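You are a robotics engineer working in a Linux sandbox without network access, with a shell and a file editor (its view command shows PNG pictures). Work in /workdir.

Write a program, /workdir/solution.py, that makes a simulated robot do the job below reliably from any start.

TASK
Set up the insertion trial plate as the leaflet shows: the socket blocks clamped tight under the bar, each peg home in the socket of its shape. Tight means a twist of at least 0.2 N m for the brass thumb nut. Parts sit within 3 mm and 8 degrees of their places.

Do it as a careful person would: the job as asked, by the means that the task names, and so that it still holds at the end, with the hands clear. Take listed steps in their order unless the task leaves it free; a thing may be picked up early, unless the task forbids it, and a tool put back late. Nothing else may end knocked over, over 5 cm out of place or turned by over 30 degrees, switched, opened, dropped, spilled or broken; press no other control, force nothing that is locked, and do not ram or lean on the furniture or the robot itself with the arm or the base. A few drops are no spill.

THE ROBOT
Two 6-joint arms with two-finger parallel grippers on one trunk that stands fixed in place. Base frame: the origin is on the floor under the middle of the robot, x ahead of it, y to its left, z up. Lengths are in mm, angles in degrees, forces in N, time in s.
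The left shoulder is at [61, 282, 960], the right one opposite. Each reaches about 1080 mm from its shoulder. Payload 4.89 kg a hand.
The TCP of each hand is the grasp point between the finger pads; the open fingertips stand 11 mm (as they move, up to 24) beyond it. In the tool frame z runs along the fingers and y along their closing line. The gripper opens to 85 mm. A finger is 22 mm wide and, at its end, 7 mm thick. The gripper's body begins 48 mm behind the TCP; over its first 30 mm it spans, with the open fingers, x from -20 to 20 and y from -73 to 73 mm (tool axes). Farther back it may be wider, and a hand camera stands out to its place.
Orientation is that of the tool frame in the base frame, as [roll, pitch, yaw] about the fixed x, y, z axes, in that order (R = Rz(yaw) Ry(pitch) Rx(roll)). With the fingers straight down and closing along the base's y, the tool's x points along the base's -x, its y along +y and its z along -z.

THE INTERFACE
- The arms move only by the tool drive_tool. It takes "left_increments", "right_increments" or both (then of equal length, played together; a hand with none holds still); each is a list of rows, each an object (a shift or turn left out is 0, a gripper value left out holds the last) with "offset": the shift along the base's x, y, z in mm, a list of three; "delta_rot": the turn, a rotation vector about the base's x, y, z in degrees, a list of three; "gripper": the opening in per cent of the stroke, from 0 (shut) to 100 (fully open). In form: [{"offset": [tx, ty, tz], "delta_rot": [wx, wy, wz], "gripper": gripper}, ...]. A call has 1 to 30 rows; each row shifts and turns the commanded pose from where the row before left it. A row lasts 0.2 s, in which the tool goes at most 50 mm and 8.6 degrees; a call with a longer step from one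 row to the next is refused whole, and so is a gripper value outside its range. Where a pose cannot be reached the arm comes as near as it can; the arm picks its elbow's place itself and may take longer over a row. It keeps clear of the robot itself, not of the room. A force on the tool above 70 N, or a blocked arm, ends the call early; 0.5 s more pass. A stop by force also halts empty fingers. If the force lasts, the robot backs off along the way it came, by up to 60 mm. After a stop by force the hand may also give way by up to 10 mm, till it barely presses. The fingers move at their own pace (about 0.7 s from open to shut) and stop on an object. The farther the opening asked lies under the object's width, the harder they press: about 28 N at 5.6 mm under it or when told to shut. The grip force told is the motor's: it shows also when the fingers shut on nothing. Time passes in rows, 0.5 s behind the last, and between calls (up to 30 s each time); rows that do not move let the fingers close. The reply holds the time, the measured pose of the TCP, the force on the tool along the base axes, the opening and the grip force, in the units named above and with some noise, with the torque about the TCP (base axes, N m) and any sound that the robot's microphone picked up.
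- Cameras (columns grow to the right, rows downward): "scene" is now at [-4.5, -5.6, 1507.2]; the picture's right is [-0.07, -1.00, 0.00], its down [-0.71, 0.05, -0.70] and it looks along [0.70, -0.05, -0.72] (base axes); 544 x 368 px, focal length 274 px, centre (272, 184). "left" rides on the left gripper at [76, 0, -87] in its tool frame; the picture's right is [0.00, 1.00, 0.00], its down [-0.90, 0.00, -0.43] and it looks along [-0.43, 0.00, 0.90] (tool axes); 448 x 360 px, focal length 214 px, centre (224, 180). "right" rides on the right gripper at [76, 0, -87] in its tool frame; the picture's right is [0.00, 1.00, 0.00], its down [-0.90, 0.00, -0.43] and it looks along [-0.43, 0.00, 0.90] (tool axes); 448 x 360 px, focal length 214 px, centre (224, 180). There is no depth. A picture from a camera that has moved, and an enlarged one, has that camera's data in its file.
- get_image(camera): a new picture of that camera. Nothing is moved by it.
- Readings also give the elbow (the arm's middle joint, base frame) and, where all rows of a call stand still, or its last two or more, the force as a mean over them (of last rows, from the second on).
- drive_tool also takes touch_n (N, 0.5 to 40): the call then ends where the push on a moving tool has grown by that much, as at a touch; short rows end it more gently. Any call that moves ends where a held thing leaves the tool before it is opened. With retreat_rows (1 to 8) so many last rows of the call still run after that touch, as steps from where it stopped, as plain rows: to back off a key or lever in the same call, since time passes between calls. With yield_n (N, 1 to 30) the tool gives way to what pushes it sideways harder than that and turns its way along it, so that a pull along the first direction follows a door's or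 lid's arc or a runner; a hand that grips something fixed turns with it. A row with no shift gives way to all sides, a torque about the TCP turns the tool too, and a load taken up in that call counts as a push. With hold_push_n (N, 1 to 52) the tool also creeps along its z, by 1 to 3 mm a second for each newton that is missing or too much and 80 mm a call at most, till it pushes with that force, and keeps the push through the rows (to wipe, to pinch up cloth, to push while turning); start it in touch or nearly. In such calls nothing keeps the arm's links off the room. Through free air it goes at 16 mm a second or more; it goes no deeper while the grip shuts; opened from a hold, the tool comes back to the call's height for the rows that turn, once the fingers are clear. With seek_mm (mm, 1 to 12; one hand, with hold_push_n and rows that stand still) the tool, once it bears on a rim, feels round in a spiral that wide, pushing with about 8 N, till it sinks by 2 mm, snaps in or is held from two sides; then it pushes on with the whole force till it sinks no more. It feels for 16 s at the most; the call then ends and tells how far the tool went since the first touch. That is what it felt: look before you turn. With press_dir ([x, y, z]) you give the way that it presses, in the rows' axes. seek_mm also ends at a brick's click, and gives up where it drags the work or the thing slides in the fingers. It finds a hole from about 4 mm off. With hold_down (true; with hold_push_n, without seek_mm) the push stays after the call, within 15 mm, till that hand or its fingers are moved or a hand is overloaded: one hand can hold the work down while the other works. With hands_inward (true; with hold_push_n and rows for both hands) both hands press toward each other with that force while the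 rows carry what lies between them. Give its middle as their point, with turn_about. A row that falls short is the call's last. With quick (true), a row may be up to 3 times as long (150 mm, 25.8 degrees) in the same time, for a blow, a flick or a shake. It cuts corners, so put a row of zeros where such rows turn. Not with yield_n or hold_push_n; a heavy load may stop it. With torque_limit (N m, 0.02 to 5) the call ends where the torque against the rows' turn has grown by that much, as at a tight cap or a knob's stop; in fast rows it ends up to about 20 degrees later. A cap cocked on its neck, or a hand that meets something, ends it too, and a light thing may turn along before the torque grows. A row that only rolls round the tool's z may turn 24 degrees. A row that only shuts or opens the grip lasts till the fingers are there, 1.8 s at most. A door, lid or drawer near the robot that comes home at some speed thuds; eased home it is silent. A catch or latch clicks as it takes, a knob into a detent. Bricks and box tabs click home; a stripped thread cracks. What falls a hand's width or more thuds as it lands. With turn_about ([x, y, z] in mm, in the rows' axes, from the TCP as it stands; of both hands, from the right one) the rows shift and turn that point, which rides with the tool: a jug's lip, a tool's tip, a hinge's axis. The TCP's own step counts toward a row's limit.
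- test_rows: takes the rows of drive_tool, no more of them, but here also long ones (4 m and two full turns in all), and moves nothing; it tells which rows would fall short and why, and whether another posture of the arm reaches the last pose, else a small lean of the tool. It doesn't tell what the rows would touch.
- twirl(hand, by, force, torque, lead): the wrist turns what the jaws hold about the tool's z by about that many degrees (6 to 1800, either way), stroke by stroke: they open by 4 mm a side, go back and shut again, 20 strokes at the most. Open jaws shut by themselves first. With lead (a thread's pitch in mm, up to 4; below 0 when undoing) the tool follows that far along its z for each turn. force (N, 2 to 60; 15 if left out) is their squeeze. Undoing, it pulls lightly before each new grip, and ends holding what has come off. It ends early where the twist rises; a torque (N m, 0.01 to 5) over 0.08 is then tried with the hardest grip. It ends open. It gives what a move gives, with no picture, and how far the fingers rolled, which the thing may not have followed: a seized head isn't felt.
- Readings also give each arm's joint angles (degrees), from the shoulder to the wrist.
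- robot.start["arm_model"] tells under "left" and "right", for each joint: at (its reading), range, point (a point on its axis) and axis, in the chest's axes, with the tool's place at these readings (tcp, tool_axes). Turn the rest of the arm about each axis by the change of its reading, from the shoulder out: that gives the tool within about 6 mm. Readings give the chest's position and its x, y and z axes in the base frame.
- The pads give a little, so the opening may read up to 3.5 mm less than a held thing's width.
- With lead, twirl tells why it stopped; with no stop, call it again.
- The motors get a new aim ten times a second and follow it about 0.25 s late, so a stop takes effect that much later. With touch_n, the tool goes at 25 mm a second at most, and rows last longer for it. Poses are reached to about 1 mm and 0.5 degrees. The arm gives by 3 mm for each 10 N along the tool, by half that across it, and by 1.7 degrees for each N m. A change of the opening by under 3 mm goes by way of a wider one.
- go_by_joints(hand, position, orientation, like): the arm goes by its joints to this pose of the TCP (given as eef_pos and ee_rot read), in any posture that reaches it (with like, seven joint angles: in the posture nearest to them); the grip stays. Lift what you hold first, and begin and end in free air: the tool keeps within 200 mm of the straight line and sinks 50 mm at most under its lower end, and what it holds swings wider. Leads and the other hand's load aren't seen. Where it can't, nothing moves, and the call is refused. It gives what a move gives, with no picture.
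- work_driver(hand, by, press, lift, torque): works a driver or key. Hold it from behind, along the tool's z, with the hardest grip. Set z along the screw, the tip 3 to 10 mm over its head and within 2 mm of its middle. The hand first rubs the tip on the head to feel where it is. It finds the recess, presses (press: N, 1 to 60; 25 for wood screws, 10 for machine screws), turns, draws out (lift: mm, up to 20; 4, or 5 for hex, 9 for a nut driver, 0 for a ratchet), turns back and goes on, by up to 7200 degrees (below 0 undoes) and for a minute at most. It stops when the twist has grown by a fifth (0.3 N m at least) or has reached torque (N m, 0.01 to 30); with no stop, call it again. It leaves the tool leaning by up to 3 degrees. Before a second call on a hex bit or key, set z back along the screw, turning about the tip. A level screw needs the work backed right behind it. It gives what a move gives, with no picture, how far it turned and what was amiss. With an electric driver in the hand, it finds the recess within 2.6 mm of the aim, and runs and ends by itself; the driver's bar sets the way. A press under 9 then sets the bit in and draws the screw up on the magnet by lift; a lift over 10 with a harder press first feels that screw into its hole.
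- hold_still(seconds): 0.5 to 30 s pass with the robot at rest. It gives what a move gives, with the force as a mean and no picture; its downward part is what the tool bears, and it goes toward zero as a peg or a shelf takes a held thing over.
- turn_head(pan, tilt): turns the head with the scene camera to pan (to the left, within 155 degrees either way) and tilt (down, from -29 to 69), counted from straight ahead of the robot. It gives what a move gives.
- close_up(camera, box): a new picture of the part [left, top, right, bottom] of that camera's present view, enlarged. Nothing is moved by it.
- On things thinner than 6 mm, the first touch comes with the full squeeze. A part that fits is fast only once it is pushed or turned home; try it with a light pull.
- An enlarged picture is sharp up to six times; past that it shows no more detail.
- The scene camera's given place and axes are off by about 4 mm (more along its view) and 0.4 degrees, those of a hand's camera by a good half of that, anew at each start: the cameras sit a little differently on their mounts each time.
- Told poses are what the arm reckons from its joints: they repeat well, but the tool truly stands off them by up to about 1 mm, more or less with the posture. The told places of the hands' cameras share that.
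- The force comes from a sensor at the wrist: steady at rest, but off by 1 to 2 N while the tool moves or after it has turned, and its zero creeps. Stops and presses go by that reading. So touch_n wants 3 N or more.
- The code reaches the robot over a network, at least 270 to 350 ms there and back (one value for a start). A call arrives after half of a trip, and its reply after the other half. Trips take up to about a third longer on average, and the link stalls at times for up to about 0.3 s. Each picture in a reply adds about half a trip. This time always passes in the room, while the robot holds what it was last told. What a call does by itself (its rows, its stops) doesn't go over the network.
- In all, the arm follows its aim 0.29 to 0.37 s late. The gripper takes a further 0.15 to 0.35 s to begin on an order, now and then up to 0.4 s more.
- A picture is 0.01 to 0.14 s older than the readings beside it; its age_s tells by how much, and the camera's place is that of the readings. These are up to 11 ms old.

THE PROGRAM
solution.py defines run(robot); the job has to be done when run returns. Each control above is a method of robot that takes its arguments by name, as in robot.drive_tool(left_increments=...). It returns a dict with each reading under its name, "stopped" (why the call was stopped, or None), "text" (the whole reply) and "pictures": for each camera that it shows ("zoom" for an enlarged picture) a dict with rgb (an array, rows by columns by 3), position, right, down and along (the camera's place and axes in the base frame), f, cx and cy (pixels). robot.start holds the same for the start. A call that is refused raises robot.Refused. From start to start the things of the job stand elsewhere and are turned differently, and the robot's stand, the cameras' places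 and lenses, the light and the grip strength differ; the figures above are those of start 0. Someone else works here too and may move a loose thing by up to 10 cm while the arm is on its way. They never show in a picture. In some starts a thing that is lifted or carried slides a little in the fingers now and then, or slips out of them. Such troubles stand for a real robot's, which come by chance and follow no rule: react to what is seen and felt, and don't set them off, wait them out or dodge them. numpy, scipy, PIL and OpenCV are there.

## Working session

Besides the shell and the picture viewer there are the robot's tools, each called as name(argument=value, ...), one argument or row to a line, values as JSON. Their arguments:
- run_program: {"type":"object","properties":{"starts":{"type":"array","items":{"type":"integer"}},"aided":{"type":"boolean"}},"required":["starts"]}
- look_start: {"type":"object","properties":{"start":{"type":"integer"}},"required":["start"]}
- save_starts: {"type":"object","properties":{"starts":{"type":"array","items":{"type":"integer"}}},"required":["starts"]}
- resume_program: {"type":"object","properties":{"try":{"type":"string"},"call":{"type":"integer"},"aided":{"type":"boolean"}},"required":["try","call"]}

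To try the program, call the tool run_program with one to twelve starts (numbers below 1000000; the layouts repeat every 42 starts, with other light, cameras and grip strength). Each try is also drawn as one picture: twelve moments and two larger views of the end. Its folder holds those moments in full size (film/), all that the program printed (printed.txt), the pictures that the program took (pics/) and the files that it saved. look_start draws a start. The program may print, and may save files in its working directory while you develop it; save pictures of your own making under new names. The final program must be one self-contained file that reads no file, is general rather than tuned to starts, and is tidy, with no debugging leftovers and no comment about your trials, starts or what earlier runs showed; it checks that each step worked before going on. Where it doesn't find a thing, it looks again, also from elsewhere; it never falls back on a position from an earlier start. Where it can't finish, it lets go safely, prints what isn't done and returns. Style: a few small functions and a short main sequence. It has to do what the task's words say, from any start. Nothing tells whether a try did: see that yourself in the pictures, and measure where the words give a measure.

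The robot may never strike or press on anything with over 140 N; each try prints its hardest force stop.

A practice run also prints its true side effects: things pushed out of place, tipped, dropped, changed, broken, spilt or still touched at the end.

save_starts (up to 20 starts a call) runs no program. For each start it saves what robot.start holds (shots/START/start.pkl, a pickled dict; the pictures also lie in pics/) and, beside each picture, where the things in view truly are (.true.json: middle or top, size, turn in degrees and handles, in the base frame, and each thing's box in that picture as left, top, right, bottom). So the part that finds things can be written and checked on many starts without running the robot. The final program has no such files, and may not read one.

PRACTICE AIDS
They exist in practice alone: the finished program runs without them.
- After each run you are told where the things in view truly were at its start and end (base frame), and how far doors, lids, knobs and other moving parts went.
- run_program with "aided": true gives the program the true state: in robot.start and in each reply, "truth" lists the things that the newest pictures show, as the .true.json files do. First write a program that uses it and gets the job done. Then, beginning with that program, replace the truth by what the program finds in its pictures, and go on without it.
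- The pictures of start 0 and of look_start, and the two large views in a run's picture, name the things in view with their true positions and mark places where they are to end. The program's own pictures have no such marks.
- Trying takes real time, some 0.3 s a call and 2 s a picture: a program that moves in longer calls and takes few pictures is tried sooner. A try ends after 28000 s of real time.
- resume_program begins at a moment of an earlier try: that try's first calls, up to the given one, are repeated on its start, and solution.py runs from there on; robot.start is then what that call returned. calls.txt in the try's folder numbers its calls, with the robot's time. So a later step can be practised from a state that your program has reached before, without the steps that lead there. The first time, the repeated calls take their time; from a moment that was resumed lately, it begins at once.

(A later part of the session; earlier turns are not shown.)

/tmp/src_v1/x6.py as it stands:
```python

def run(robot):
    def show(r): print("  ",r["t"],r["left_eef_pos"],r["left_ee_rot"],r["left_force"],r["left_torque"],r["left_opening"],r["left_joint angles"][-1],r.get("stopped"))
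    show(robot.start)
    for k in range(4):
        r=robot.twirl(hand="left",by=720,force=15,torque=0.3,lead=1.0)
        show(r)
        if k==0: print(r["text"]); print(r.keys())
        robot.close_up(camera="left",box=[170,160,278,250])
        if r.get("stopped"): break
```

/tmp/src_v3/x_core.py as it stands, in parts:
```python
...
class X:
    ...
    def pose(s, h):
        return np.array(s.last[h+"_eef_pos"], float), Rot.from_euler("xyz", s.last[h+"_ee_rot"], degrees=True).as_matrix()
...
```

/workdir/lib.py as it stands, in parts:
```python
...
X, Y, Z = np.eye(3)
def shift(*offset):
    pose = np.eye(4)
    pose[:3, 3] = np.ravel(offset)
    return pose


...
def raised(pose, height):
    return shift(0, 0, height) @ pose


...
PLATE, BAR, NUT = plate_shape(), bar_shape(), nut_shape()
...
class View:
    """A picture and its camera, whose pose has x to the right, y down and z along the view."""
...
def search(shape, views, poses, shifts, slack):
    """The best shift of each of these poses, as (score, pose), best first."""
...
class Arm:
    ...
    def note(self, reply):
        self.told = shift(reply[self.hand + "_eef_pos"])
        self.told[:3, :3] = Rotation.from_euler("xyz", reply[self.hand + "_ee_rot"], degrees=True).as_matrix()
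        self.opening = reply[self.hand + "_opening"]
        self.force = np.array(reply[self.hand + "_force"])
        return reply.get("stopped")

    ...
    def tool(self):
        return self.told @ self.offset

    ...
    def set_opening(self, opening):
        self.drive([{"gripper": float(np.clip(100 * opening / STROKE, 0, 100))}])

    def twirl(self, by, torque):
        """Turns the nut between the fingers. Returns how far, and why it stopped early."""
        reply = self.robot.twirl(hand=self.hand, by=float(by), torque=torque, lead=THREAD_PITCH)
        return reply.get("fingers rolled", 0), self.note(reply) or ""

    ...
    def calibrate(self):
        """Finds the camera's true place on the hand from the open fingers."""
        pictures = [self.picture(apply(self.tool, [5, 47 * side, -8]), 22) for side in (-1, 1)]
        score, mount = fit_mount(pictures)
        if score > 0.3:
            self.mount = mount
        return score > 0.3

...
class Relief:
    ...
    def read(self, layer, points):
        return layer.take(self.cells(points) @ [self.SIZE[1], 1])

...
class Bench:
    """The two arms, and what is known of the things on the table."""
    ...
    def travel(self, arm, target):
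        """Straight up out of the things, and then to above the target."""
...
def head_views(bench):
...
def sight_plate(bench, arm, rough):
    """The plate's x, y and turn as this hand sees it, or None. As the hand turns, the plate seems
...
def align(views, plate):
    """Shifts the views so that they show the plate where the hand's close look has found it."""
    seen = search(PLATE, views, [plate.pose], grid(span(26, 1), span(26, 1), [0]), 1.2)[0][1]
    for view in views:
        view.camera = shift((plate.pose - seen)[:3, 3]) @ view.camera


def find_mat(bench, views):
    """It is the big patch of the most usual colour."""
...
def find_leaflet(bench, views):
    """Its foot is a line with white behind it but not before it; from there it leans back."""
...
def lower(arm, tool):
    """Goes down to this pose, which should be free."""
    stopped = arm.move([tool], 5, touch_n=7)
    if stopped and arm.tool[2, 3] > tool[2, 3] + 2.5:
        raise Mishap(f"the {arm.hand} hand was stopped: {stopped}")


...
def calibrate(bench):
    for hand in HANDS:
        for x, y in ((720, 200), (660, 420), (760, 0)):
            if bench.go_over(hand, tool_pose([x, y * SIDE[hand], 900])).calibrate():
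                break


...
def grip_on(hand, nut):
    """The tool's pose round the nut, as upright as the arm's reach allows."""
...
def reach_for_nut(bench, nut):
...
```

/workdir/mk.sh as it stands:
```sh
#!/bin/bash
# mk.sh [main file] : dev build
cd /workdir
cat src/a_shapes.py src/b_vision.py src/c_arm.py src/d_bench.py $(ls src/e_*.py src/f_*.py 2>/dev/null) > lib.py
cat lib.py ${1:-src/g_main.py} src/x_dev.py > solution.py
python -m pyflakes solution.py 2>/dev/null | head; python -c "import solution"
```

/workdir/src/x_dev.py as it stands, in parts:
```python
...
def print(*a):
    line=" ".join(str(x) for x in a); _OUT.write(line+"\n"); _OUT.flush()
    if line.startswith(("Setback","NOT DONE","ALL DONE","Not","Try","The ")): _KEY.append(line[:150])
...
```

run_program(
  starts=[46,138,139,136,44,47,51,52,57,58,59,60],
)

```text
start 46: the program ran to its end; ended at 1499 s after 386 calls; force stops 0; side effects: none; picture: runs/022_start46/film.png
truly, at the start (base frame, mm): red socket block middle [757.0, 149.0, 757.0], turned -99.0 degrees; arch peg middle [892.0, -631.0, 770.0], turned 51.0 degrees; green socket block middle [869.0, 83.0, 757.0], turned -135.0 degrees; yellow socket block middle [800.0, 277.0, 757.0], turned -97.0 degrees; keystone peg middle [803.0, -322.0, 770.0], turned -88.0 degrees; purple socket block middle [738.0, 64.0, 757.0], turned -65.0 degrees; diamond peg middle [669.0, -428.0, 770.0], turned -91.0 degrees; clamp bar middle [759.0, -141.0, 760.0], turned -86.0 degrees; brass thumb nut middle [688.0, -195.0, 747.0], turned 3.0 degrees; brass thumb nut middle [823.0, -246.0, 747.0], turned 40.0 degrees
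truly, at the end (base frame, mm): red socket block middle [891.0, -54.0, 763.0], turned -91.0 degrees; green socket block middle [891.0, -118.0, 763.0], turned -91.0 degrees; oval peg middle [880.0, -118.0, 784.0], turned -90.0 degrees; yellow socket block middle [891.0, -182.0, 763.0], turned -90.0 degrees; keystone peg middle [880.0, -182.0, 784.0], turned -90.0 degrees; purple socket block middle [891.0, -246.0, 763.0], turned -90.0 degrees; diamond peg middle [880.0, -246.0, 784.0], turned -90.0 degrees; clamp bar middle [913.0, -150.0, 780.0], turned -90.0 degrees; brass thumb nut middle [914.0, -296.0, 779.0], turned -4.0 degrees
The plate is set up. cpu 195 s

start 138: the program ran to its end; ended at 2583 s after 508 calls; force stops 0; side effects: none; picture: runs/022_start138/film.png
truly, at the start (base frame, mm): red socket block middle [622.0, -70.0, 757.0], turned -124.0 degrees; arch peg middle [698.0, -371.0, 770.0], turned 4.0 degrees; green socket block middle [931.0, 187.0, 757.0], turned 168.0 degrees; oval peg middle [792.0, -529.0, 774.0], turned -33.0 degrees; yellow socket block middle [942.0, -114.0, 757.0], turned 165.0 degrees; keystone peg middle [750.0, -9.0, 770.0], turned 169.0 degrees; purple socket block middle [756.0, 130.0, 757.0], turned 114.0 degrees; diamond peg middle [801.0, -309.0, 770.0], turned -150.0 degrees; clamp bar middle [701.0, -118.0, 760.0], turned -85.0 degrees; brass thumb nut middle [621.0, -253.0, 747.0], turned 34.0 degrees; brass thumb nut middle [969.0, -274.0, 747.0], turned 13.0 degrees
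truly, at the end (base frame, mm): red socket block middle [841.0, -4.0, 763.0], turned -91.0 degrees; arch peg middle [830.0, -4.0, 784.0], turned -90.0 degrees; green socket block middle [841.0, -68.0, 763.0], turned -91.0 degrees; oval peg middle [830.0, -68.0, 784.0], turned -91.0 degrees; yellow socket block middle [841.0, -132.0, 763.0], turned -91.0 degrees; keystone peg middle [830.0, -132.0, 784.0], turned -90.0 degrees; purple socket block middle [841.0, -196.0, 763.0], turned -91.0 degrees; diamond peg middle [830.0, -196.0, 784.0], turned -90.0 degrees; clamp bar middle [863.0, -100.0, 780.0], turned -90.0 degrees; brass thumb nut middle [864.0, -246.0, 779.0], turned -1.0 degrees
Setback: the nuts don't get tight
The plate is set up. cpu 203 s

start 139: the program ran to its end; ended at 1697 s after 442 calls; force stops 0; side effects: none; picture: runs/022_start139/film.png
truly, at the start (base frame, mm): red socket block middle [720.0, 399.0, 757.0], turned 0.0 degrees; arch peg middle [632.0, -348.0, 770.0], turned -122.0 degrees; green socket block middle [837.0, 155.0, 757.0], turned 151.0 degrees; oval peg middle [816.0, -443.0, 774.0], turned -69.0 degrees; yellow socket block middle [733.0, 296.0, 757.0], turned -102.0 degrees; keystone peg middle [720.0, -332.0, 770.0], turned -31.0 degrees; purple socket block middle [649.0, 122.0, 757.0], turned 68.0 degrees; diamond peg middle [933.0, -98.0, 770.0], turned 111.0 degrees; clamp bar middle [755.0, -63.0, 760.0], turned 96.0 degrees; brass thumb nut middle [643.0, -150.0, 747.0], turned -69.0 degrees; brass thumb nut middle [697.0, -255.0, 747.0], turned -116.0 degrees
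truly, at the end (base frame, mm): red socket block middle [841.0, 46.0, 763.0], turned -91.0 degrees; arch peg middle [830.0, 46.0, 784.0], turned -90.0 degrees; green socket block middle [841.0, -18.0, 763.0], turned -91.0 degrees; oval peg middle [830.0, -18.0, 784.0], turned -90.0 degrees; yellow socket block middle [841.0, -82.0, 763.0], turned -91.0 degrees; keystone peg middle [830.0, -82.0, 784.0], turned -90.0 degrees; purple socket block middle [841.0, -146.0, 763.0], turned -90.0 degrees; diamond peg middle [831.0, -146.0, 784.0], turned 90.0 degrees; clamp bar middle [863.0, -50.0, 780.0], turned 90.0 degrees; brass thumb nut middle [864.0, -196.0, 779.0], turned -74.0 degrees; brass thumb nut middle [864.0, 96.0, 779.0], turned 58.0 degrees
Setback: the right arm was stopped: stopped in row 16 (right hand): the held thing left the tool; the commanded pose is now the measured one
Setback: the left arm was stopped: stopped in row 7 (left hand): the held thing left the tool; the commanded pose is now the measured one
The plate is set up. cpu 216 s

start 136: the program ran to its end; ended at 1501 s after 389 calls; force stops 0; side effects: none; picture: runs/022_start136/film.png
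truly, at the start (base frame, mm): red socket block middle [641.0, 246.0, 757.0], turned -121.0 degrees; arch peg middle [632.0, -271.0, 770.0], turned 157.0 degrees; green socket block middle [918.0, 315.0, 757.0], turned -167.0 degrees; oval peg middle [756.0, -258.0, 774.0], turned -53.0 degrees; yellow socket block middle [725.0, 459.0, 757.0], turned -47.0 degrees; keystone peg middle [882.0, -114.0, 770.0], turned 89.0 degrees; purple socket block middle [647.0, 397.0, 757.0], turned 3.0 degrees; diamond peg middle [769.0, 134.0, 770.0], turned -59.0 degrees; clamp bar middle [717.0, 142.0, 760.0], turned -91.0 degrees; brass thumb nut middle [628.0, 127.0, 747.0], turned 89.0 degrees; brass thumb nut middle [972.0, -215.0, 747.0], turned 39.0 degrees; peg holder middle [773.0, -185.0, 749.0], turned -103.0 degrees
truly, at the end (base frame, mm): red socket block middle [841.0, 196.0, 763.0], turned -91.0 degrees; arch peg middle [830.0, 196.0, 784.0], turned -90.0 degrees; green socket block middle [841.0, 132.0, 763.0], turned -91.0 degrees; yellow socket block middle [841.0, 68.0, 763.0], turned -91.0 degrees; keystone peg middle [830.0, 68.0, 784.0], turned -90.0 degrees; purple socket block middle [841.0, 4.0, 763.0], turned -90.0 degrees; diamond peg middle [830.0, 4.0, 784.0], turned -90.0 degrees; clamp bar middle [863.0, 100.0, 780.0], turned -90.0 degrees; brass thumb nut middle [864.0, -46.0, 779.0], turned 56.0 degrees
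The plate is set up. cpu 186 s

start 44: the program ran to its end; ended at 1921 s after 510 calls; force stops 0; side effects: none; picture: runs/022_start44/film.png
truly, at the start (base frame, mm): red socket block middle [667.0, 434.0, 757.0], turned -39.0 degrees; arch peg middle [649.0, -20.0, 770.0], turned -141.0 degrees; green socket block middle [803.0, 503.0, 757.0], turned 71.0 degrees; oval peg middle [905.0, -292.0, 774.0], turned -25.0 degrees; yellow socket block middle [936.0, 295.0, 757.0], turned -47.0 degrees; keystone peg middle [735.0, -143.0, 770.0], turned 92.0 degrees; purple socket block middle [903.0, 447.0, 757.0], turned 102.0 degrees; diamond peg middle [691.0, -274.0, 770.0], turned 61.0 degrees; clamp bar middle [680.0, 172.0, 760.0], turned -116.0 degrees; brass thumb nut middle [713.0, -12.0, 747.0], turned -24.0 degrees; brass thumb nut middle [648.0, -131.0, 747.0], turned -36.0 degrees
truly, at the end (base frame, mm): red socket block middle [841.0, 196.0, 763.0], turned -91.0 degrees; arch peg middle [830.0, 196.0, 784.0], turned -91.0 degrees; green socket block middle [841.0, 132.0, 763.0], turned -91.0 degrees; oval peg middle [830.0, 132.0, 784.0], turned 89.0 degrees; yellow socket block middle [841.0, 68.0, 763.0], turned -90.0 degrees; keystone peg middle [830.0, 68.0, 784.0], turned -90.0 degrees; purple socket block middle [841.0, 4.0, 763.0], turned -90.0 degrees; diamond peg middle [830.0, 4.0, 784.0], turned 89.0 degrees; clamp bar middle [863.0, 100.0, 780.0], turned -90.0 degrees; brass thumb nut middle [864.0, -46.0, 779.0], turned 1.0 degrees
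Setback: the left arm was stopped: stopped in row 17 (left hand): the held thing left the tool; the commanded pose is now the measured one
Setback: the left arm was stopped: stopped in row 8 (left hand): the held thing left the tool; the commanded pose is now the measured one
The plate is set up. cpu 324 s

start 47: the program ran to its end; ended at 1883 s after 440 calls; force stops 0; side effects: none; picture: runs/022_start47/film.png
truly, at the start (base frame, mm): red socket block middle [724.0, 158.0, 757.0], turned -145.0 degrees; arch peg middle [852.0, -275.0, 770.0], turned 171.0 degrees; green socket block middle [895.0, 158.0, 757.0], turned 68.0 degrees; oval peg middle [763.0, -514.0, 774.0], turned -50.0 degrees; yellow socket block middle [740.0, -31.0, 757.0], turned -87.0 degrees; keystone peg middle [925.0, -284.0, 770.0], turned 143.0 degrees; purple socket block middle [670.0, 331.0, 757.0], turned -152.0 degrees; diamond peg middle [736.0, -138.0, 770.0], turned 11.0 degrees; clamp bar middle [945.0, -68.0, 760.0], turned 101.0 degrees; brass thumb nut middle [671.0, -228.0, 747.0], turned 38.0 degrees; brass thumb nut middle [693.0, -350.0, 747.0], turned 45.0 degrees; peg holder middle [776.0, -440.0, 749.0], turned -100.0 degrees
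truly, at the end (base frame, mm): red socket block middle [841.0, -4.0, 763.0], turned -91.0 degrees; arch peg middle [830.0, -4.0, 784.0], turned -90.0 degrees; green socket block middle [841.0, -68.0, 763.0], turned -91.0 degrees; oval peg middle [830.0, -68.0, 784.0], turned -90.0 degrees; yellow socket block middle [841.0, -132.0, 763.0], turned -91.0 degrees; keystone peg middle [830.0, -132.0, 784.0], turned -90.0 degrees; purple socket block middle [841.0, -196.0, 763.0], turned -90.0 degrees; diamond peg middle [830.0, -196.0, 784.0], turned 90.0 degrees; clamp bar middle [863.0, -100.0, 780.0], turned 90.0 degrees; brass thumb nut middle [864.0, -246.0, 779.0], turned -8.0 degrees
The plate is set up. cpu 230 s

start 51: the program ran to its end; ended at 1539 s after 400 calls; force stops 0; side effects: none; picture: runs/022_start51/film.png
truly, at the start (base frame, mm): red socket block middle [924.0, 201.0, 757.0], turned -98.0 degrees; arch peg middle [778.0, -87.0, 770.0], turned -118.0 degrees; green socket block middle [715.0, 419.0, 757.0], turned 118.0 degrees; oval peg middle [793.0, -385.0, 774.0], turned -36.0 degrees; yellow socket block middle [1013.0, 377.0, 757.0], turned -176.0 degrees; keystone peg middle [791.0, 42.0, 770.0], turned -162.0 degrees; purple socket block middle [786.0, 212.0, 757.0], turned -166.0 degrees; diamond peg middle [881.0, 40.0, 776.0], turned -48.0 degrees; clamp bar middle [728.0, -1.0, 760.0], turned 90.0 degrees; brass thumb nut middle [775.0, -157.0, 747.0], turned 56.0 degrees; brass thumb nut middle [866.0, -175.0, 747.0], turned 158.0 degrees; peg holder middle [788.0, -310.0, 749.0], turned -86.0 degrees
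truly, at the end (base frame, mm): red socket block middle [891.0, 96.0, 763.0], turned -91.0 degrees; green socket block middle [891.0, 32.0, 763.0], turned -90.0 degrees; oval peg middle [880.0, 32.0, 784.0], turned -89.0 degrees; yellow socket block middle [891.0, -32.0, 763.0], turned -90.0 degrees; keystone peg middle [880.0, -32.0, 784.0], turned -90.0 degrees; purple socket block middle [891.0, -96.0, 763.0], turned -90.0 degrees; diamond peg middle [880.0, -96.0, 784.0], turned -90.0 degrees; clamp bar middle [913.0, 0.0, 780.0], turned 90.0 degrees; brass thumb nut middle [914.0, -146.0, 779.0], turned -130.0 degrees
The plate is set up. cpu 214 s

start 52: the program ran to its end; ended at 1495 s after 388 calls; force stops 0; side effects: none; picture: runs/022_start52/film.png
truly, at the start (base frame, mm): red socket block middle [641.0, 246.0, 757.0], turned -121.0 degrees; arch peg middle [632.0, -271.0, 770.0], turned 157.0 degrees; green socket block middle [918.0, 315.0, 757.0], turned -167.0 degrees; oval peg middle [756.0, -258.0, 774.0], turned -53.0 degrees; yellow socket block middle [725.0, 459.0, 757.0], turned -47.0 degrees; keystone peg middle [882.0, -114.0, 770.0], turned 89.0 degrees; purple socket block middle [647.0, 397.0, 757.0], turned 3.0 degrees; diamond peg middle [769.0, 134.0, 770.0], turned -59.0 degrees; clamp bar middle [717.0, 142.0, 760.0], turned -91.0 degrees; brass thumb nut middle [628.0, 127.0, 747.0], turned 89.0 degrees; brass thumb nut middle [972.0, -215.0, 747.0], turned 39.0 degrees; peg holder middle [773.0, -185.0, 749.0], turned -103.0 degrees
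truly, at the end (base frame, mm): red socket block middle [841.0, 196.0, 763.0], turned -91.0 degrees; green socket block middle [841.0, 132.0, 763.0], turned -90.0 degrees; oval peg middle [830.0, 132.0, 784.0], turned -91.0 degrees; yellow socket block middle [841.0, 68.0, 763.0], turned -90.0 degrees; keystone peg middle [830.0, 68.0, 784.0], turned -90.0 degrees; purple socket block middle [841.0, 4.0, 763.0], turned -90.0 degrees; diamond peg middle [830.0, 4.0, 784.0], turned -90.0 degrees; clamp bar middle [863.0, 100.0, 780.0], turned -90.0 degrees; brass thumb nut middle [864.0, -46.0, 779.0], turned 103.0 degrees
The plate is set up. cpu 192 s

start 57: the program ran to its end; ended at 1723 s after 444 calls; force stops 0; side effects: none; picture: runs/022_start57/film.png
truly, at the start (base frame, mm): red socket block middle [757.0, 199.0, 757.0], turned -162.0 degrees; arch peg middle [773.0, -41.0, 770.0], turned 84.0 degrees; green socket block middle [890.0, 252.0, 757.0], turned 6.0 degrees; oval peg middle [780.0, -335.0, 774.0], turned -40.0 degrees; yellow socket block middle [774.0, 376.0, 757.0], turned -97.0 degrees; keystone peg middle [699.0, 35.0, 770.0], turned 18.0 degrees; purple socket block middle [918.0, 392.0, 757.0], turned 24.0 degrees; diamond peg middle [690.0, -86.0, 770.0], turned -91.0 degrees; clamp bar middle [639.0, 6.0, 760.0], turned 89.0 degrees; brass thumb nut middle [695.0, -252.0, 747.0], turned 32.0 degrees; brass thumb nut middle [940.0, -168.0, 747.0], turned 150.0 degrees; peg holder middle [780.0, -260.0, 749.0], turned -90.0 degrees
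truly, at the end (base frame, mm): red socket block middle [841.0, 146.0, 763.0], turned -91.0 degrees; arch peg middle [830.0, 146.0, 784.0], turned -90.0 degrees; green socket block middle [841.0, 82.0, 763.0], turned -91.0 degrees; oval peg middle [830.0, 82.0, 784.0], turned -90.0 degrees; yellow socket block middle [841.0, 18.0, 763.0], turned -91.0 degrees; keystone peg middle [830.0, 18.0, 784.0], turned -90.0 degrees; purple socket block middle [841.0, -46.0, 763.0], turned -90.0 degrees; diamond peg middle [831.0, -46.0, 784.0], turned -90.0 degrees; clamp bar middle [863.0, 50.0, 780.0], turned 90.0 degrees; brass thumb nut middle [864.0, -96.0, 779.0], turned 14.0 degrees; brass thumb nut middle [864.0, 196.0, 779.0], turned -4.0 degrees
Setback: the yellow block isn't where it should be
The plate is set up. cpu 335 s

start 58: the program ran to its end; ended at 1751 s after 455 calls; force stops 0; side effects: none; picture: runs/022_start58/film.png
truly, at the start (base frame, mm): red socket block middle [754.0, 436.0, 757.0], turned -92.0 degrees; arch peg middle [738.0, -29.0, 770.0], turned -133.0 degrees; green socket block middle [872.0, 251.0, 757.0], turned -164.0 degrees; oval peg middle [830.0, -335.0, 774.0], turned -40.0 degrees; yellow socket block middle [875.0, 416.0, 757.0], turned -28.0 degrees; keystone peg middle [754.0, -94.0, 770.0], turned 19.0 degrees; purple socket block middle [752.0, 293.0, 757.0], turned 106.0 degrees; diamond peg middle [942.0, -288.0, 770.0], turned 34.0 degrees; clamp bar middle [808.0, 23.0, 760.0], turned -90.0 degrees; brass thumb nut middle [692.0, -7.0, 747.0], turned 19.0 degrees; brass thumb nut middle [755.0, -235.0, 747.0], turned -142.0 degrees; peg holder middle [830.0, -260.0, 749.0], turned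 -90.0 degrees
truly, at the end (base frame, mm): red socket block middle [891.0, 146.0, 763.0], turned -91.0 degrees; green socket block middle [891.0, 82.0, 763.0], turned -91.0 degrees; oval peg middle [880.0, 82.0, 784.0], turned -90.0 degrees; yellow socket block middle [891.0, 18.0, 763.0], turned -91.0 degrees; keystone peg middle [880.0, 18.0, 784.0], turned -90.0 degrees; purple socket block middle [891.0, -46.0, 763.0], turned -90.0 degrees; diamond peg middle [880.0, -46.0, 784.0], turned 90.0 degrees; clamp bar middle [913.0, 50.0, 780.0], turned -90.0 degrees; brass thumb nut middle [914.0, -96.0, 779.0], turned -153.0 degrees
Setback: the green block isn't where it should be
The plate is set up. cpu 274 s

start 59: the program ran to its end; ended at 1836 s after 403 calls; force stops 0; side effects: none; picture: runs/022_start59/film.png
truly, at the start (base frame, mm): red socket block middle [937.0, 235.0, 757.0], turned 119.0 degrees; arch peg middle [792.0, -218.0, 770.0], turned -108.0 degrees; green socket block middle [812.0, 209.0, 757.0], turned -86.0 degrees; oval peg middle [772.0, -433.0, 774.0], turned -43.0 degrees; yellow socket block middle [735.0, -56.0, 757.0], turned 143.0 degrees; keystone peg middle [672.0, -376.0, 770.0], turned 68.0 degrees; purple socket block middle [815.0, 289.0, 757.0], turned 65.0 degrees; diamond peg middle [930.0, -333.0, 770.0], turned 33.0 degrees; clamp bar middle [661.0, -36.0, 760.0], turned -86.0 degrees; brass thumb nut middle [720.0, 212.0, 747.0], turned -97.0 degrees; brass thumb nut middle [647.0, -269.0, 747.0], turned 149.0 degrees; peg holder middle [776.0, -358.0, 749.0], turned -93.0 degrees
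truly, at the end (base frame, mm): red socket block middle [841.0, 96.0, 763.0], turned -91.0 degrees; green socket block middle [841.0, 32.0, 763.0], turned -91.0 degrees; oval peg middle [830.0, 32.0, 784.0], turned -90.0 degrees; yellow socket block middle [841.0, -32.0, 763.0], turned -91.0 degrees; keystone peg middle [830.0, -32.0, 784.0], turned -90.0 degrees; purple socket block middle [841.0, -96.0, 763.0], turned -91.0 degrees; diamond peg middle [830.0, -96.0, 784.0], turned 90.0 degrees; clamp bar middle [863.0, 0.0, 780.0], turned -90.0 degrees; brass thumb nut middle [864.0, 146.0, 779.0], turned 141.0 degrees; brass thumb nut middle [864.0, -146.0, 779.0], turned 96.0 degrees
The plate is set up. cpu 194 s

start 60: the program ran to its end; ended at 2559 s after 616 calls; force stops 0; side effects: none; picture: runs/022_start60/film.png
truly, at the start (base frame, mm): red socket block middle [695.0, 462.0, 757.0], turned 13.0 degrees; arch peg middle [876.0, -197.0, 770.0], turned 127.0 degrees; green socket block middle [805.0, 414.0, 757.0], turned 17.0 degrees; oval peg middle [785.0, -389.0, 774.0], turned -33.0 degrees; yellow socket block middle [905.0, 397.0, 757.0], turned 144.0 degrees; keystone peg middle [923.0, -205.0, 770.0], turned 114.0 degrees; purple socket block middle [709.0, 97.0, 757.0], turned 77.0 degrees; diamond peg middle [651.0, -265.0, 770.0], turned -112.0 degrees; clamp bar middle [767.0, 215.0, 760.0], turned -162.0 degrees; brass thumb nut middle [725.0, -87.0, 747.0], turned -154.0 degrees; brass thumb nut middle [648.0, -209.0, 747.0], turned -146.0 degrees; peg holder middle [776.0, -314.0, 749.0], turned -83.0 degrees
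truly, at the end (base frame, mm): red socket block middle [841.0, 96.0, 763.0], turned -91.0 degrees; green socket block middle [841.0, 32.0, 763.0], turned -91.0 degrees; yellow socket block middle [841.0, -32.0, 763.0], turned -91.0 degrees; keystone peg middle [830.0, -32.0, 784.0], turned -90.0 degrees; purple socket block middle [841.0, -96.0, 763.0], turned -91.0 degrees; diamond peg middle [830.0, -96.0, 784.0], turned -90.0 degrees; clamp bar middle [863.0, 0.0, 780.0], turned 90.0 degrees; brass thumb nut middle [864.0, -146.0, 779.0], turned 149.0 degrees
Setback: the left arm was stopped: stopped in row 7 (left hand): the held thing left the tool; the commanded pose is now the measured one
Setback: the left arm was stopped: stopped in row 8 (left hand): the held thing left the tool; the commanded pose is now the measured one
Setback: the right arm was stopped: stopped in row 8 (right hand): the held thing left the tool; the commanded pose is now the measured one
The plate is set up. cpu 620 s
```

View /workdir/runs/022_start60/film.png

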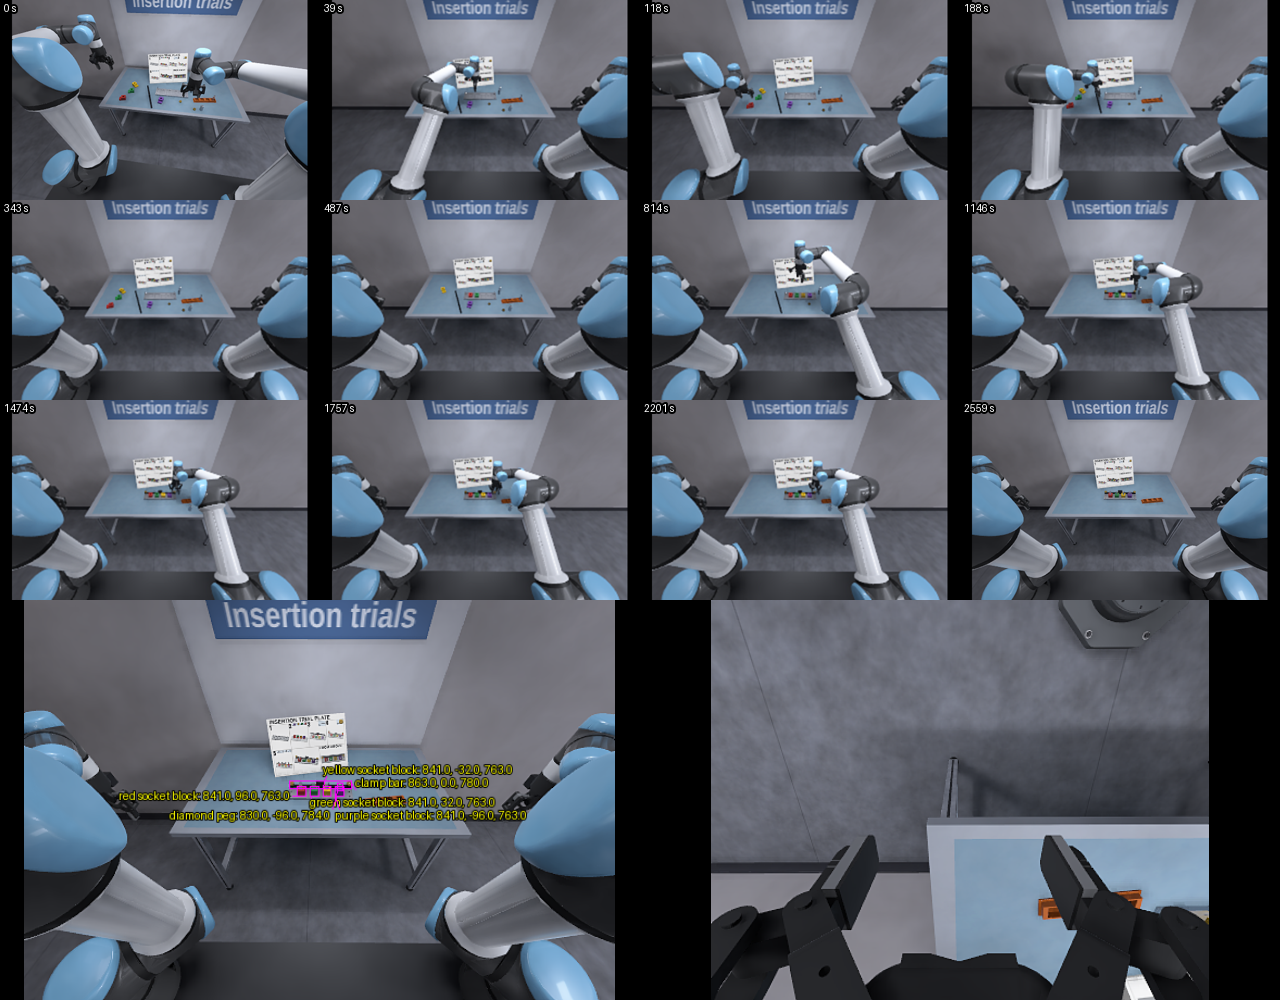

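```bash
cd /workdir; cp -r src /tmp/src_v4; cp solution.py /tmp/solution_022.py; ls runs/022_start60/film | tr '\n' ' '; grep -h OFFSET runs/022_*/dev.txt | cut -c1-80; for s in 46 138 139 136 44 47 51 52 57 58 59 60; do echo -n "$s: "; grep -c "twirl" runs/022_start$s/dev.txt | tr '\n' ' '; grep -c seek_mm runs/022_start$s/dev.txt; done
```

```text
00_0s.png 01_39s.png 02_118s.png 03_188s.png 04_343s.png 05_487s.png 06_814s.png 07_1146s.png 08_1474s.png 09_1757s.png 10_2201s.png 11_2559s.png OFFSET left [837.09  99.73  -0.04] [-0.41 -0.25  0.  ]
OFFSET right [836.17 100.04   0.02] [0.04 0.07 0.  ]
OFFSET left [ 837.2  -100.32   -0.1 ] [-0.48 -0.19  0.  ]
OFFSET right [837.02 -99.46  -0.05] [-1.76  0.05  0.  ]
OFFSET left [837.47 -49.25   0.12] [-0.55 -0.51  0.  ]
OFFSET right [836.63 -50.24   0.19] [-0.34 -0.03  0.  ]
OFFSET left [837.05  99.42   0.02] [-0.74 -0.18  0.  ]
OFFSET right [837.64  99.06   0.02] [0.2  0.05 0.  ]
OFFSET left [ 886.81 -149.79   -0.05] [0.06 0.02 0.  ]
OFFSET right [ 887.02 -150.29   -0.17] [-0.15  0.04  0.  ]
OFFSET left [837.46 -98.59  -0.01] [-0.53 -0.02  0.  ]
OFFSET right [ 837.22 -100.62   -0.06] [-0.39  0.03  0.  ]
OFFSET left [887.04  -0.19   0.07] [-0.43 -0.17  0.  ]
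OFFSET right [887.7  -1.2  -0. ] [-0.09 -0.11  0.  ]
OFFSET left [836.62  99.65  -0.08] [-0.55 -0.05  0.  ]
OFFSET right [836.   100.    -0.14] [-0.41  0.03  0.  ]
OFFSET left [836.96  50.39   0.08] [-0.34 -0.27  0.  ]
OFFSET right [837.1   49.35   0.04] [ 0.13 -0.1   0.  ]
OFFSET left [887.37  49.73   0.02] [-0.33 -0.17  0.  ]
OFFSET right [887.06  49.64   0.02] [ 0.5  -0.06  0.  ]
OFFSET left [837.09  -0.14   0.06] [-0.38 -0.28  0.  ]
OFFSET right [836.54  -0.09   0.05] [-0.09  0.05  0.  ]
OFFSET left [837.47   0.23   0.13] [-0.27 -0.11  0.  ]
OFFSET right [837.46  -0.4    0.03] [0.11 0.03 0.  ]
46: 21 0
138: 49 0
139: 23 1
136: 20 1
44: 19 5
47: 30 2
51: 18 0
52: 19 2
57: 22 0
58: 22 2
59: 27 1
60: 32 0
```

```bash
cd /workdir; cat > tools/tw.py <<'E'
import sys,re
for d in sys.argv[1:]:
    L=open('/workdir/runs/%s/dev.txt'%d).read().split('\n'); out=[]; last=None
    for i,l in enumerate(L):
        if l.startswith('Setback'): out.append('\n   ** '+l[9:50])
        if ' twirl ' in l:
            a=eval(l[l.index('{'):l.index('}')+1]); r=re.search(r'fingers rolled: ?(-?[\d.]+)',L[i+1]); st=l.split('STOP:')[1] if 'STOP:' in l else ''
            k='T' if 'torque asked' in st else 'slip'+re.search(r'about ([\d.]+)',st).group(1) if 'too hard' in st else '?'+st[:50] if st else ''
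            key=(a['hand'][0].upper(),a['torque'])
            if key!=last: out.append('| %s%.2f'%key); last=key
            out.append('%d%s'%(float(r.group(1)) if r else -1,k))
    print(d[-3:],' '.join(out))
E
python tools/tw.py $(ls runs | grep ^022)
```

```text
136 | L0.10 360 360 360 360 360 141 | R0.10 360 360 360 360 360 143 189T | L0.28 240 157T 1T | R0.28 131T 62T 1T | L0.28 1T
138 | L0.10 360 360 360 360 360 138 | R0.10 360 360 360 360 360 147 171T | L0.28 240 240 240 | R0.25 240 152T 240 | L0.23 240 240 240 | R0.23 1T | L0.23 240 240 240 | R0.23 209T 9T | L0.23 240 1T | R0.23 240 240 9T 
   ** the nuts don't get tight | R0.10 1T | L0.28 240 199T 240 | R0.25 240 240 240 | L0.23 240 20T 240 | R0.23 180T 192T 16T | L0.23 240 9T | R0.23 9T
139 | L0.10 360 360 360 360 360 139 | R0.10 360 360 360 360 360 144 170T | L0.28 240 107T 20T | R0.25 53T 1T | L0.25 20T 27T 86T | R0.23 6T | L0.23 1T 
   ** the right arm was stopped: stopped in row 
   ** the left arm was stopped: stopped in row 
t44 
   ** the left arm was stopped: stopped in row  
   ** the left arm was stopped: stopped in row  | L0.10 360 360 360 360 360 138 | R0.10 360 360 360 360 360 143 192T | L0.28 240 101T 34T | R0.25 37T 9T | L0.25 0T
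t46 | R0.10 360 360 360 360 360 148 360 360 360 360 360 153 191T | R0.28 240 240 130T | R0.25 47T 31T 61T | R0.23 16T 1T
t47 | L0.10 360 360 360 360 360 144 | R0.10 360 360 360 360 360 144 191T | L0.28 240 240 8T | R0.28 240 108T 240 | L0.25 8T | R0.25 240 91T 0T | L0.25 240 8T | R0.25 240 240 84T | L0.23 1T | R0.23 8T
t51 | L0.10 360 360 360 360 360 141 | R0.10 360 360 360 360 360 145 185T | L0.28 240 105T 181T | R0.25 0T | L0.25 0T
t52 | L0.10 360 360 360 360 360 142 | R0.10 360 360 360 360 360 141 187T | L0.28 240 103T 29T | R0.25 46T 16T | L0.25 17T
t57 
   ** the yellow block isn't where it should be | L0.10 360 360 360 360 360 141 | R0.10 360 360 360 360 360 150 188T | L0.28 240 108T 1T | R0.28 69T 16T | L0.28 20T 108T 0T | R0.28 0T
t58 
   ** the green block isn't where it should be | L0.10 360 360 360 360 360 143 | R0.10 360 360 360 360 360 152 161T | L0.28 240 161T 30T | R0.25 34T 86T 0T | L0.25 71T 0T | R0.25 0T
t59 | L0.10 360 360 360 360 360 144 | R0.10 360 360 360 360 360 142 186T | L0.28 240 240 9T | R0.28 240 240 240 | L0.25 16T | R0.25 123T 77T 240 | L0.23 76T 88T 1T | R0.23 18T
t60 
   ** the left arm was stopped: stopped in row  
   ** the left arm was stopped: stopped in row  | L0.10 360 360 360 360 360 143 | R0.10 360 360 360 360 360 146 187T | L0.28 240 178T 1T | R0.28 142T 131T 214T | L0.25 9T | R0.25 240 76T 77T | L0.23 20T 20T 20T | R0.23 20T 20T 20T | L0.23 162T 1T | R0.23 16T 
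   ** the right arm was stopped: stopped in row
```

```bash
cd /workdir; n=$(grep -n "'torque': 0.28" runs/022_start138/dev.txt | head -1 | cut -d: -f1); sed -n "$((n-12)),$((n+42))p" runs/022_start138/dev.txt | cut -c1-230 | sed "s/'hand': //; s/, 'lead': 1.0//"
```

```text
  #264 t1042 drive_tool {'touch_n': 7} [ 861.6 -245.9  824.9] F [ 0.6  0.1 -0.2] o 35.5
   [90] settle nut 0.46 [ 863.58 -245.5   772.5 ] [ 0.01  0.02 -0.07] d [-0.17  0.07  0.  ] [ 0.    0.02 -0.  ]
  #266 t1045 drive_tool {'touch_n': 7} [ 863.9 -246.1  800.4] F [-0.4 -0.2  0. ] o 35.5
  #267 t1071 twirl {'right', 'by': 240.0, 'torque': 0.1} [ 864.1 -246.4  799.7] F [-0.9 -1.7 -0.7] o 37.7 STOP: the twist at the wrist rose to the torque asked for
      ['fingers rolled: 171.0', 'strokes: 4', 'stopped: the twist at the wrist rose to the torque asked for']
  #268 t1076 drive_tool {} [ 428.2 -589.2 1020.3] F [-0.2 -0.2  0.5] o 37.7
  #269 t1081 drive_tool {} [861.8  46.8 854.4] F [-0.4  0.2 -0.1] o 37.9
  #270 t1083 drive_tool {} [861.8  47.  854.5] F [-0.3  0.2  0. ] o 84.7
  #271 t1084 drive_tool {} [861.8  47.  854.5] F [-0.5 -0.2 -0.3] o 34.8
  #272 t1087 drive_tool {'touch_n': 7} [863.2  46.3 826. ] F [0.9 1.1 0.3] o 34.8
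   [91] settle nut 0.39 [863.56  45.76 772.5 ] [ 0.03  0.01 -0.07] d [ 0.21 -0.39 -0.01] [0.01 0.01 0.  ]
  #274 t1090 drive_tool {'touch_n': 7} [863.1  45.1 800.9] F [ 0.4 -0.9  0.6] o 34.8
  #275 t1109 twirl {'left', 'by': 240.0, 'torque': 0.28} [864.   45.7 799. ] F [0.2 1.2 1.6] o 37.9
      ['fingers rolled: 240.0', 'strokes: 3']
  #276 t1112 drive_tool {'touch_n': 7} [862.8  45.9 800. ] F [-0.2 -1.3 -1.2] o 37.9
  #277 t1132 twirl {'left', 'by': 240.0, 'torque': 0.28} [863.7  45.9 800. ] F [ 1.  -0.3 -0.1] o 38.4
      ['fingers rolled: 240.0', 'strokes: 3']
  #278 t1135 drive_tool {'touch_n': 7} [862.7  45.3 798.6] F [-1.3 -1.3 -1. ] o 38.4
  #279 t1174 twirl {'left', 'by': 240.0, 'torque': 0.28} [863.9  46.6 798.8] F [-0.4  0.  -0.1] o 38.4
      ['fingers rolled: 240.0', 'strokes: 5']
  #280 t1179 drive_tool {} [ 429.8  589.3 1020.8] F [-1.6 -2.4 -1.3] o 38.4
  #281 t1184 drive_tool {} [ 862.1 -246.2  854.9] F [-0.9 -0.7  0.2] o 37.7
  #282 t1186 drive_tool {} [ 862.1 -246.5  855. ] F [-0.7 -0.6  0.3] o 85.2
  #283 t1187 drive_tool {} [ 862.1 -246.5  855. ] F [-0.8 -0.2  0.3] o 34.8
  #284 t1190 drive_tool {'touch_n': 7} [ 862.5 -245.5  825. ] F [ 0.6  0.7 -0.8] o 34.8
   [92] settle nut 0.43 [ 863.46 -245.55  772.02] [ 0.01  0.03 -0.07] d [-0.12 -0.06 -0.  ] [0.01 0.   0.  ]
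  #286 t1193 drive_tool {'touch_n': 7} [ 862.6 -245.7  799.3] F [0.7 0.3 1.2] o 34.8
  #287 t1214 twirl {'right', 'by': 240.0, 'torque': 0.25} [ 863.8 -246.1  799.3] F [-1.2 -4.7 -2.8] o 38.4
      ['fingers rolled: 240.0', 'strokes: 3']
  #288 t1216 drive_tool {'touch_n': 7} [ 860.7 -246.2  799.2] F [1.4 3.4 2.1] o 38.4
  #289 t1260 twirl {'right', 'by': 240.0, 'torque': 0.25} [ 863.4 -246.6  799.1] F [1.7 6.1 4. ] o 37.9 STOP: the twist at the wrist rose to the torque asked for
      ['fingers rolled: 152.0', 'strokes: 6', 'stopped: the twist at the wrist rose to the torque asked for']
  #290 t1262 drive_tool {'touch_n': 7} [ 861.5 -245.6  799.4] F [-0.8 -2.3 -1.6] o 37.9
  #291 t1283 twirl {'right', 'by': 240.0, 'torque': 0.25} [ 862.5 -245.4  798.9] F [-1.  -6.  -3.7] o 37.2
      ['fingers rolled: 240.0', 'strokes: 3']
  #292 t1287 drive_tool {} [ 428.3 -590.  1020.7] F [-0.1 -1.6 -1.5] o 37.2
  #293 t1293 drive_tool {} [863.8  46.3 855.4] F [-1.5 -1.4 -0.5] o 38.4
  #294 t1295 drive_tool {} [863.8  45.9 855.3] F [-1.1 -1.4 -1.1] o 84.7
  #295 t1296 drive_tool {} [863.8  45.9 855.2] F [-1.3 -1.5 -0.6] o 35.3
  #296 t1299 drive_tool {'touch_n': 7} [862.9  45.7 824.6] F [-0.5  0.3  1. ] o 35.3
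   [93] settle nut 0.41 [863.02  45.98 771.99] [ 0.03  0.01 -0.07] d [-0.53  0.23 -0.01] [-0.  0. -0.]
  #298 t1302 drive_tool {'touch_n': 7} [862.8  45.5 800.7] F [-0.6 -0.6 -0.1] o 35.3
  #299 t1343 twirl {'left', 'by': 240.0, 'torque': 0.23} [863.8  45.8 800.4] F [1.3 1.7 0.7] o 38.4
      ['fingers rolled: 240.0', 'strokes: 6']
  #300 t1348 drive_tool {'touch_n': 7} [862.6  45.9 798.9] F [-1.9 -2.6 -1.7] o 38.4
  #301 t1377 twirl {'left', 'by': 240.0, 'torque': 0.23} [863.7  46.4 798.9] F [-0.4 -0.1 -0.4] o 37.9
      ['fingers rolled: 240.0', 'strokes: 5']
  #302 t1380 drive_tool {'touch_n': 7} [862.8  46.3 800. ] F [-0.6 -2.4 -0.9] o 37.9
  #303 t1401 twirl {'left', 'by': 240.0, 'torque': 0.23} [863.5  46.7 800.8] F [-0.6 -1.  -0.1] o 37.9
      ['fingers rolled: 240.0', 'strokes: 3']
  #304 t1406 drive_tool {} [ 429.8  589.3 1019.8] F [-0.8 -2.6 -0.6] o 37.9
  #305 t1411 drive_tool {} [ 862.5 -245.3  855. ] F [-0.6 -1.8 -1.8] o 37.2
  #306 t1413 drive_tool {} [ 862.5 -245.6  855.1] F [-0.8 -1.9 -2.2] o 84.7
  #307 t1415 drive_tool {} [ 862.5 -245.6  855.1] F [-0.4 -2.  -1.8] o 35.5
  #308 t1418 drive_tool {'touch_n': 7} [ 861.7 -246.   824.5] F [-0.8 -0.2  0.3] o 35.5
```

```bash
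cd /workdir; cat src/x6.py; grep -h "twirl\|NUTS\|yaw" runs/018_start0/dev.txt | cut -c1-200 | head -50
```

```text
def run(robot):
    bench=Bench(robot)
    P={"left":np.array([864.0,46.0,772.2]),"right":np.array([864.3,-246.3,772.2])}
    def reach(hand):
        tool=tool_pose(P[hand]+(4+fingertip(25))*Z)
        arm=bench.go_over(hand,tool); arm.set_opening(35); lower(arm,tool); return arm
    def truth(hand):
        r=robot.close_up(camera="scene",box=[150,80,400,250])
        return [(t["centre"],t["yaw"]) for t in r["truth"] if "nut" in t["name"] or "bar" in t["name"]], [(t["centre"][1],t["yaw"]) for t in robot.close_up(camera=hand,box=[0,0,448,360])["truth"] if "nut" in t["name"]]
    for hand,torques in [("right",[.1]),("left",[.1,.25]),("right",[.25]),("left",[.25,.35]),("right",[.35,.35]),("left",[.35,.35,.5]),("right",[.35,.5])]:
        arm=reach(hand)
        print("CURVE   before",truth(hand)[1])
        for q in torques:
            r=robot.twirl(hand=hand,by=540,torque=q,lead=1.0); arm.note(r)
            print("CURVE",hand,q,r["fingers rolled"],r["strokes"],r["stopped"],*truth(hand))
  #7 t799 twirl {'hand': 'right', 'by': 540, 'torque': 0.1, 'lead': 1.0} [ 864.  -246.7  799.2] F [-0.3 -0.1  0.4] o 37.6 STOP: the twist at the wrist rose to the torque asked for
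  #17 t847 twirl {'hand': 'left', 'by': 540, 'torque': 0.1, 'lead': 1.0} [864.4  45.9 800.6] F [-0.8  0.7  0.1] o 38.0 STOP: the twist at the wrist rose to the torque asked for
  #20 t876 twirl {'hand': 'left', 'by': 540, 'torque': 0.25, 'lead': 1.0} [863.7  45.8 801.1] F [ 0.  -0.2  0.2] o 37.6 STOP: the twist at the wrist rose to the torque asked for
  #30 t911 twirl {'hand': 'right', 'by': 540, 'torque': 0.25, 'lead': 1.0} [ 864.5 -246.8  800.2] F [ 0.1 -0.1 -0.1] o 38.9 STOP: the twist at the wrist rose to the torque asked for
  #40 t944 twirl {'hand': 'left', 'by': 540, 'torque': 0.25, 'lead': 1.0} [864.8  46.  800.1] F [-0.5  0.6 -0.4] o 37.6 STOP: the twist at the wrist rose to the torque asked for
  #43 t1004 twirl {'hand': 'left', 'by': 540, 'torque': 0.35, 'lead': 1.0} [864.1  46.3 802.5] F [-0.8  0.8  0. ] o 37.3
  #53 t1065 twirl {'hand': 'right', 'by': 540, 'torque': 0.35, 'lead': 1.0} [ 864.5 -246.8  799.9] F [-0.5  2.1  3.1] o 38.0 STOP: the twist at the wrist rose to the torque asked for
  #56 t1110 twirl {'hand': 'right', 'by': 540, 'torque': 0.35, 'lead': 1.0} [ 863.9 -246.5  797.2] F [0.2 0.8 1.2] o 37.6 STOP: the twist at the wrist rose to the torque asked for
  #66 t1191 twirl {'hand': 'left', 'by': 540, 'torque': 0.35, 'lead': 1.0} [863.7  46.1 803.8] F [-0.1  0.1  0. ] o 37.6 STOP: the twist at the wrist rose to the torque asked for
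  #69 t1276 twirl {'hand': 'left', 'by': 540, 'torque': 0.35, 'lead': 1.0} [863.8  46.1 811.1] F [ 2.4 -2.2 -1.3] o 37.0 STOP: the twist at the wrist rose to the torque asked for
  #72 t1280 twirl {'hand': 'left', 'by': 540, 'torque': 0.5, 'lead': 1.0} [863.8  46.1 811.1] F [ 2.5 -1.9 -1.5] o 0.0 STOP: the jaws are shut, and hold nothing
  #82 t1315 twirl {'hand': 'right', 'by': 540, 'torque': 0.35, 'lead': 1.0} [ 864.2 -246.6  800.1] F [-0.3 -0.2 -0.4] o 38.0 STOP: the twist at the wrist rose to the torque asked for
  #85 t1370 twirl {'hand': 'right', 'by': 540, 'torque': 0.5, 'lead': 1.0} [ 863.9 -246.6  797.4] F [-0.3 -0.5 -0.8] o 38.0
```

```bash
cd /workdir; cat > src/x9.py <<'E'

def setup(robot):
    bench=Bench(robot)
    for arm in bench.arms.values(): bench.travel(arm, raised(arm.tool, 60))
    calibrate(bench)
    V=head_views(bench); find_mat(bench,V)
    bar=[t for t in robot.get_image(camera="scene")["truth"] if "bar" in t["name"]][0]
    bench.plate.pose=shift(round((bar["centre"][0]-864)/50)*50+837,bar["centre"][1],752)
    for arm in bench.arms.values(): sight_plate(bench,arm,bench.plate.pose)
    align(V,bench.plate); find_leaflet(bench,V)
    for p in bench.parts[:7]: p.pose=raised(p.goal,0.3*(p.shape is NUT))
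    return bench
def yaws(bench,arm):
    R=bench.robot; Y={}
    whole=View(arm.lens,arm.tool@arm.mount)
    for r in (R.close_up(camera=arm.hand,box=[0,0,448,360]),R.close_up(camera="scene",box=[190,140,350,250])):
        for t in r["truth"]:
            if "nut" in t["name"]: Y["L" if t["centre"][1]>bench.plate.pose[1,3] else "R"]=t["yaw"]
    return " ".join("%s%d"%kv for kv in sorted(Y.items()))
def probe(bench,arm,nut,step=2,n=5):
    lower(arm,grip_on(arm.hand,nut)); R=bench.robot; key=arm.hand+"_increments"
    t0=R.drive_tool(**{key:[{},{}]})[arm.hand+"_torque"][2]
    r=R.drive_tool(**{key:[{"gripper":0}]}); out=[r[arm.hand+"_torque"][2]-t0]; g=r[arm.hand+"_grip_force"]
    for _ in range(n):
        r=R.drive_tool(**{key:[{"delta_rot":(arm.tool[:3,2]*step).tolist()},{},{}]}); out.append(r[arm.hand+"_torque"][2]-t0)
    arm.note(r); arm.set_opening(35)
    print("CURVE probe",arm.hand,"grip",g,np.array(out),yaws(bench,arm))
def run(robot):
    bench=setup(robot); left,right=bench.nuts
    for nut,q in [(left,.28),(right,.28),(left,.28),(right,.28),(left,0),(right,0),(left,.4),(right,.4),(left,0),(right,0)]:
        arm=reach_for_nut(bench,nut)
        print("CURVE",arm.hand,"before",yaws(bench,arm))
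        if not q: probe(bench,arm,nut); continue
        for _ in range(4 if q<.3 else 2):
            lower(arm,grip_on(arm.hand,nut))
            r=robot.twirl(hand=arm.hand,by=160,torque=q,lead=1.0,force=60); arm.note(r)
            print("CURVE   ",q,"rolled",r["fingers rolled"],"strokes",r["strokes"],(r["stopped"] or "")[:60],yaws(bench,arm))
            if r["stopped"] and r["fingers rolled"]<20: break
E
./mk.sh src/x9.py; for s in 138 60 59; do grep -m1 -B1 "'torque': 0.28" runs/022_start$s/dev.txt | cut -c1-60; done; sed -n 272,277p runs/022_start138/calls.txt | cut -c1-120
```

```text
  #274 t1090 drive_tool {'touch_n': 7} [863.1  45.1 800.9] F
  #275 t1109 twirl {'hand': 'left', 'by': 240.0, 'torque': 0
  #401 t1584 drive_tool {'touch_n': 7} [863.5 146.2 800.8] F
  #402 t1603 twirl {'hand': 'left', 'by': 240.0, 'torque': 0
  #275 t1138 drive_tool {'touch_n': 7} [863.3 146.7 800.5] F
  #276 t1158 twirl {'hand': 'left', 'by': 240.0, 'torque': 0
272 1087.0 s drive_tool
273 1087.3 s close_up
274 1090.1 s drive_tool
275 1109.4 s twirl
276 1112.2 s drive_tool
277 1131.8 s twirl
```

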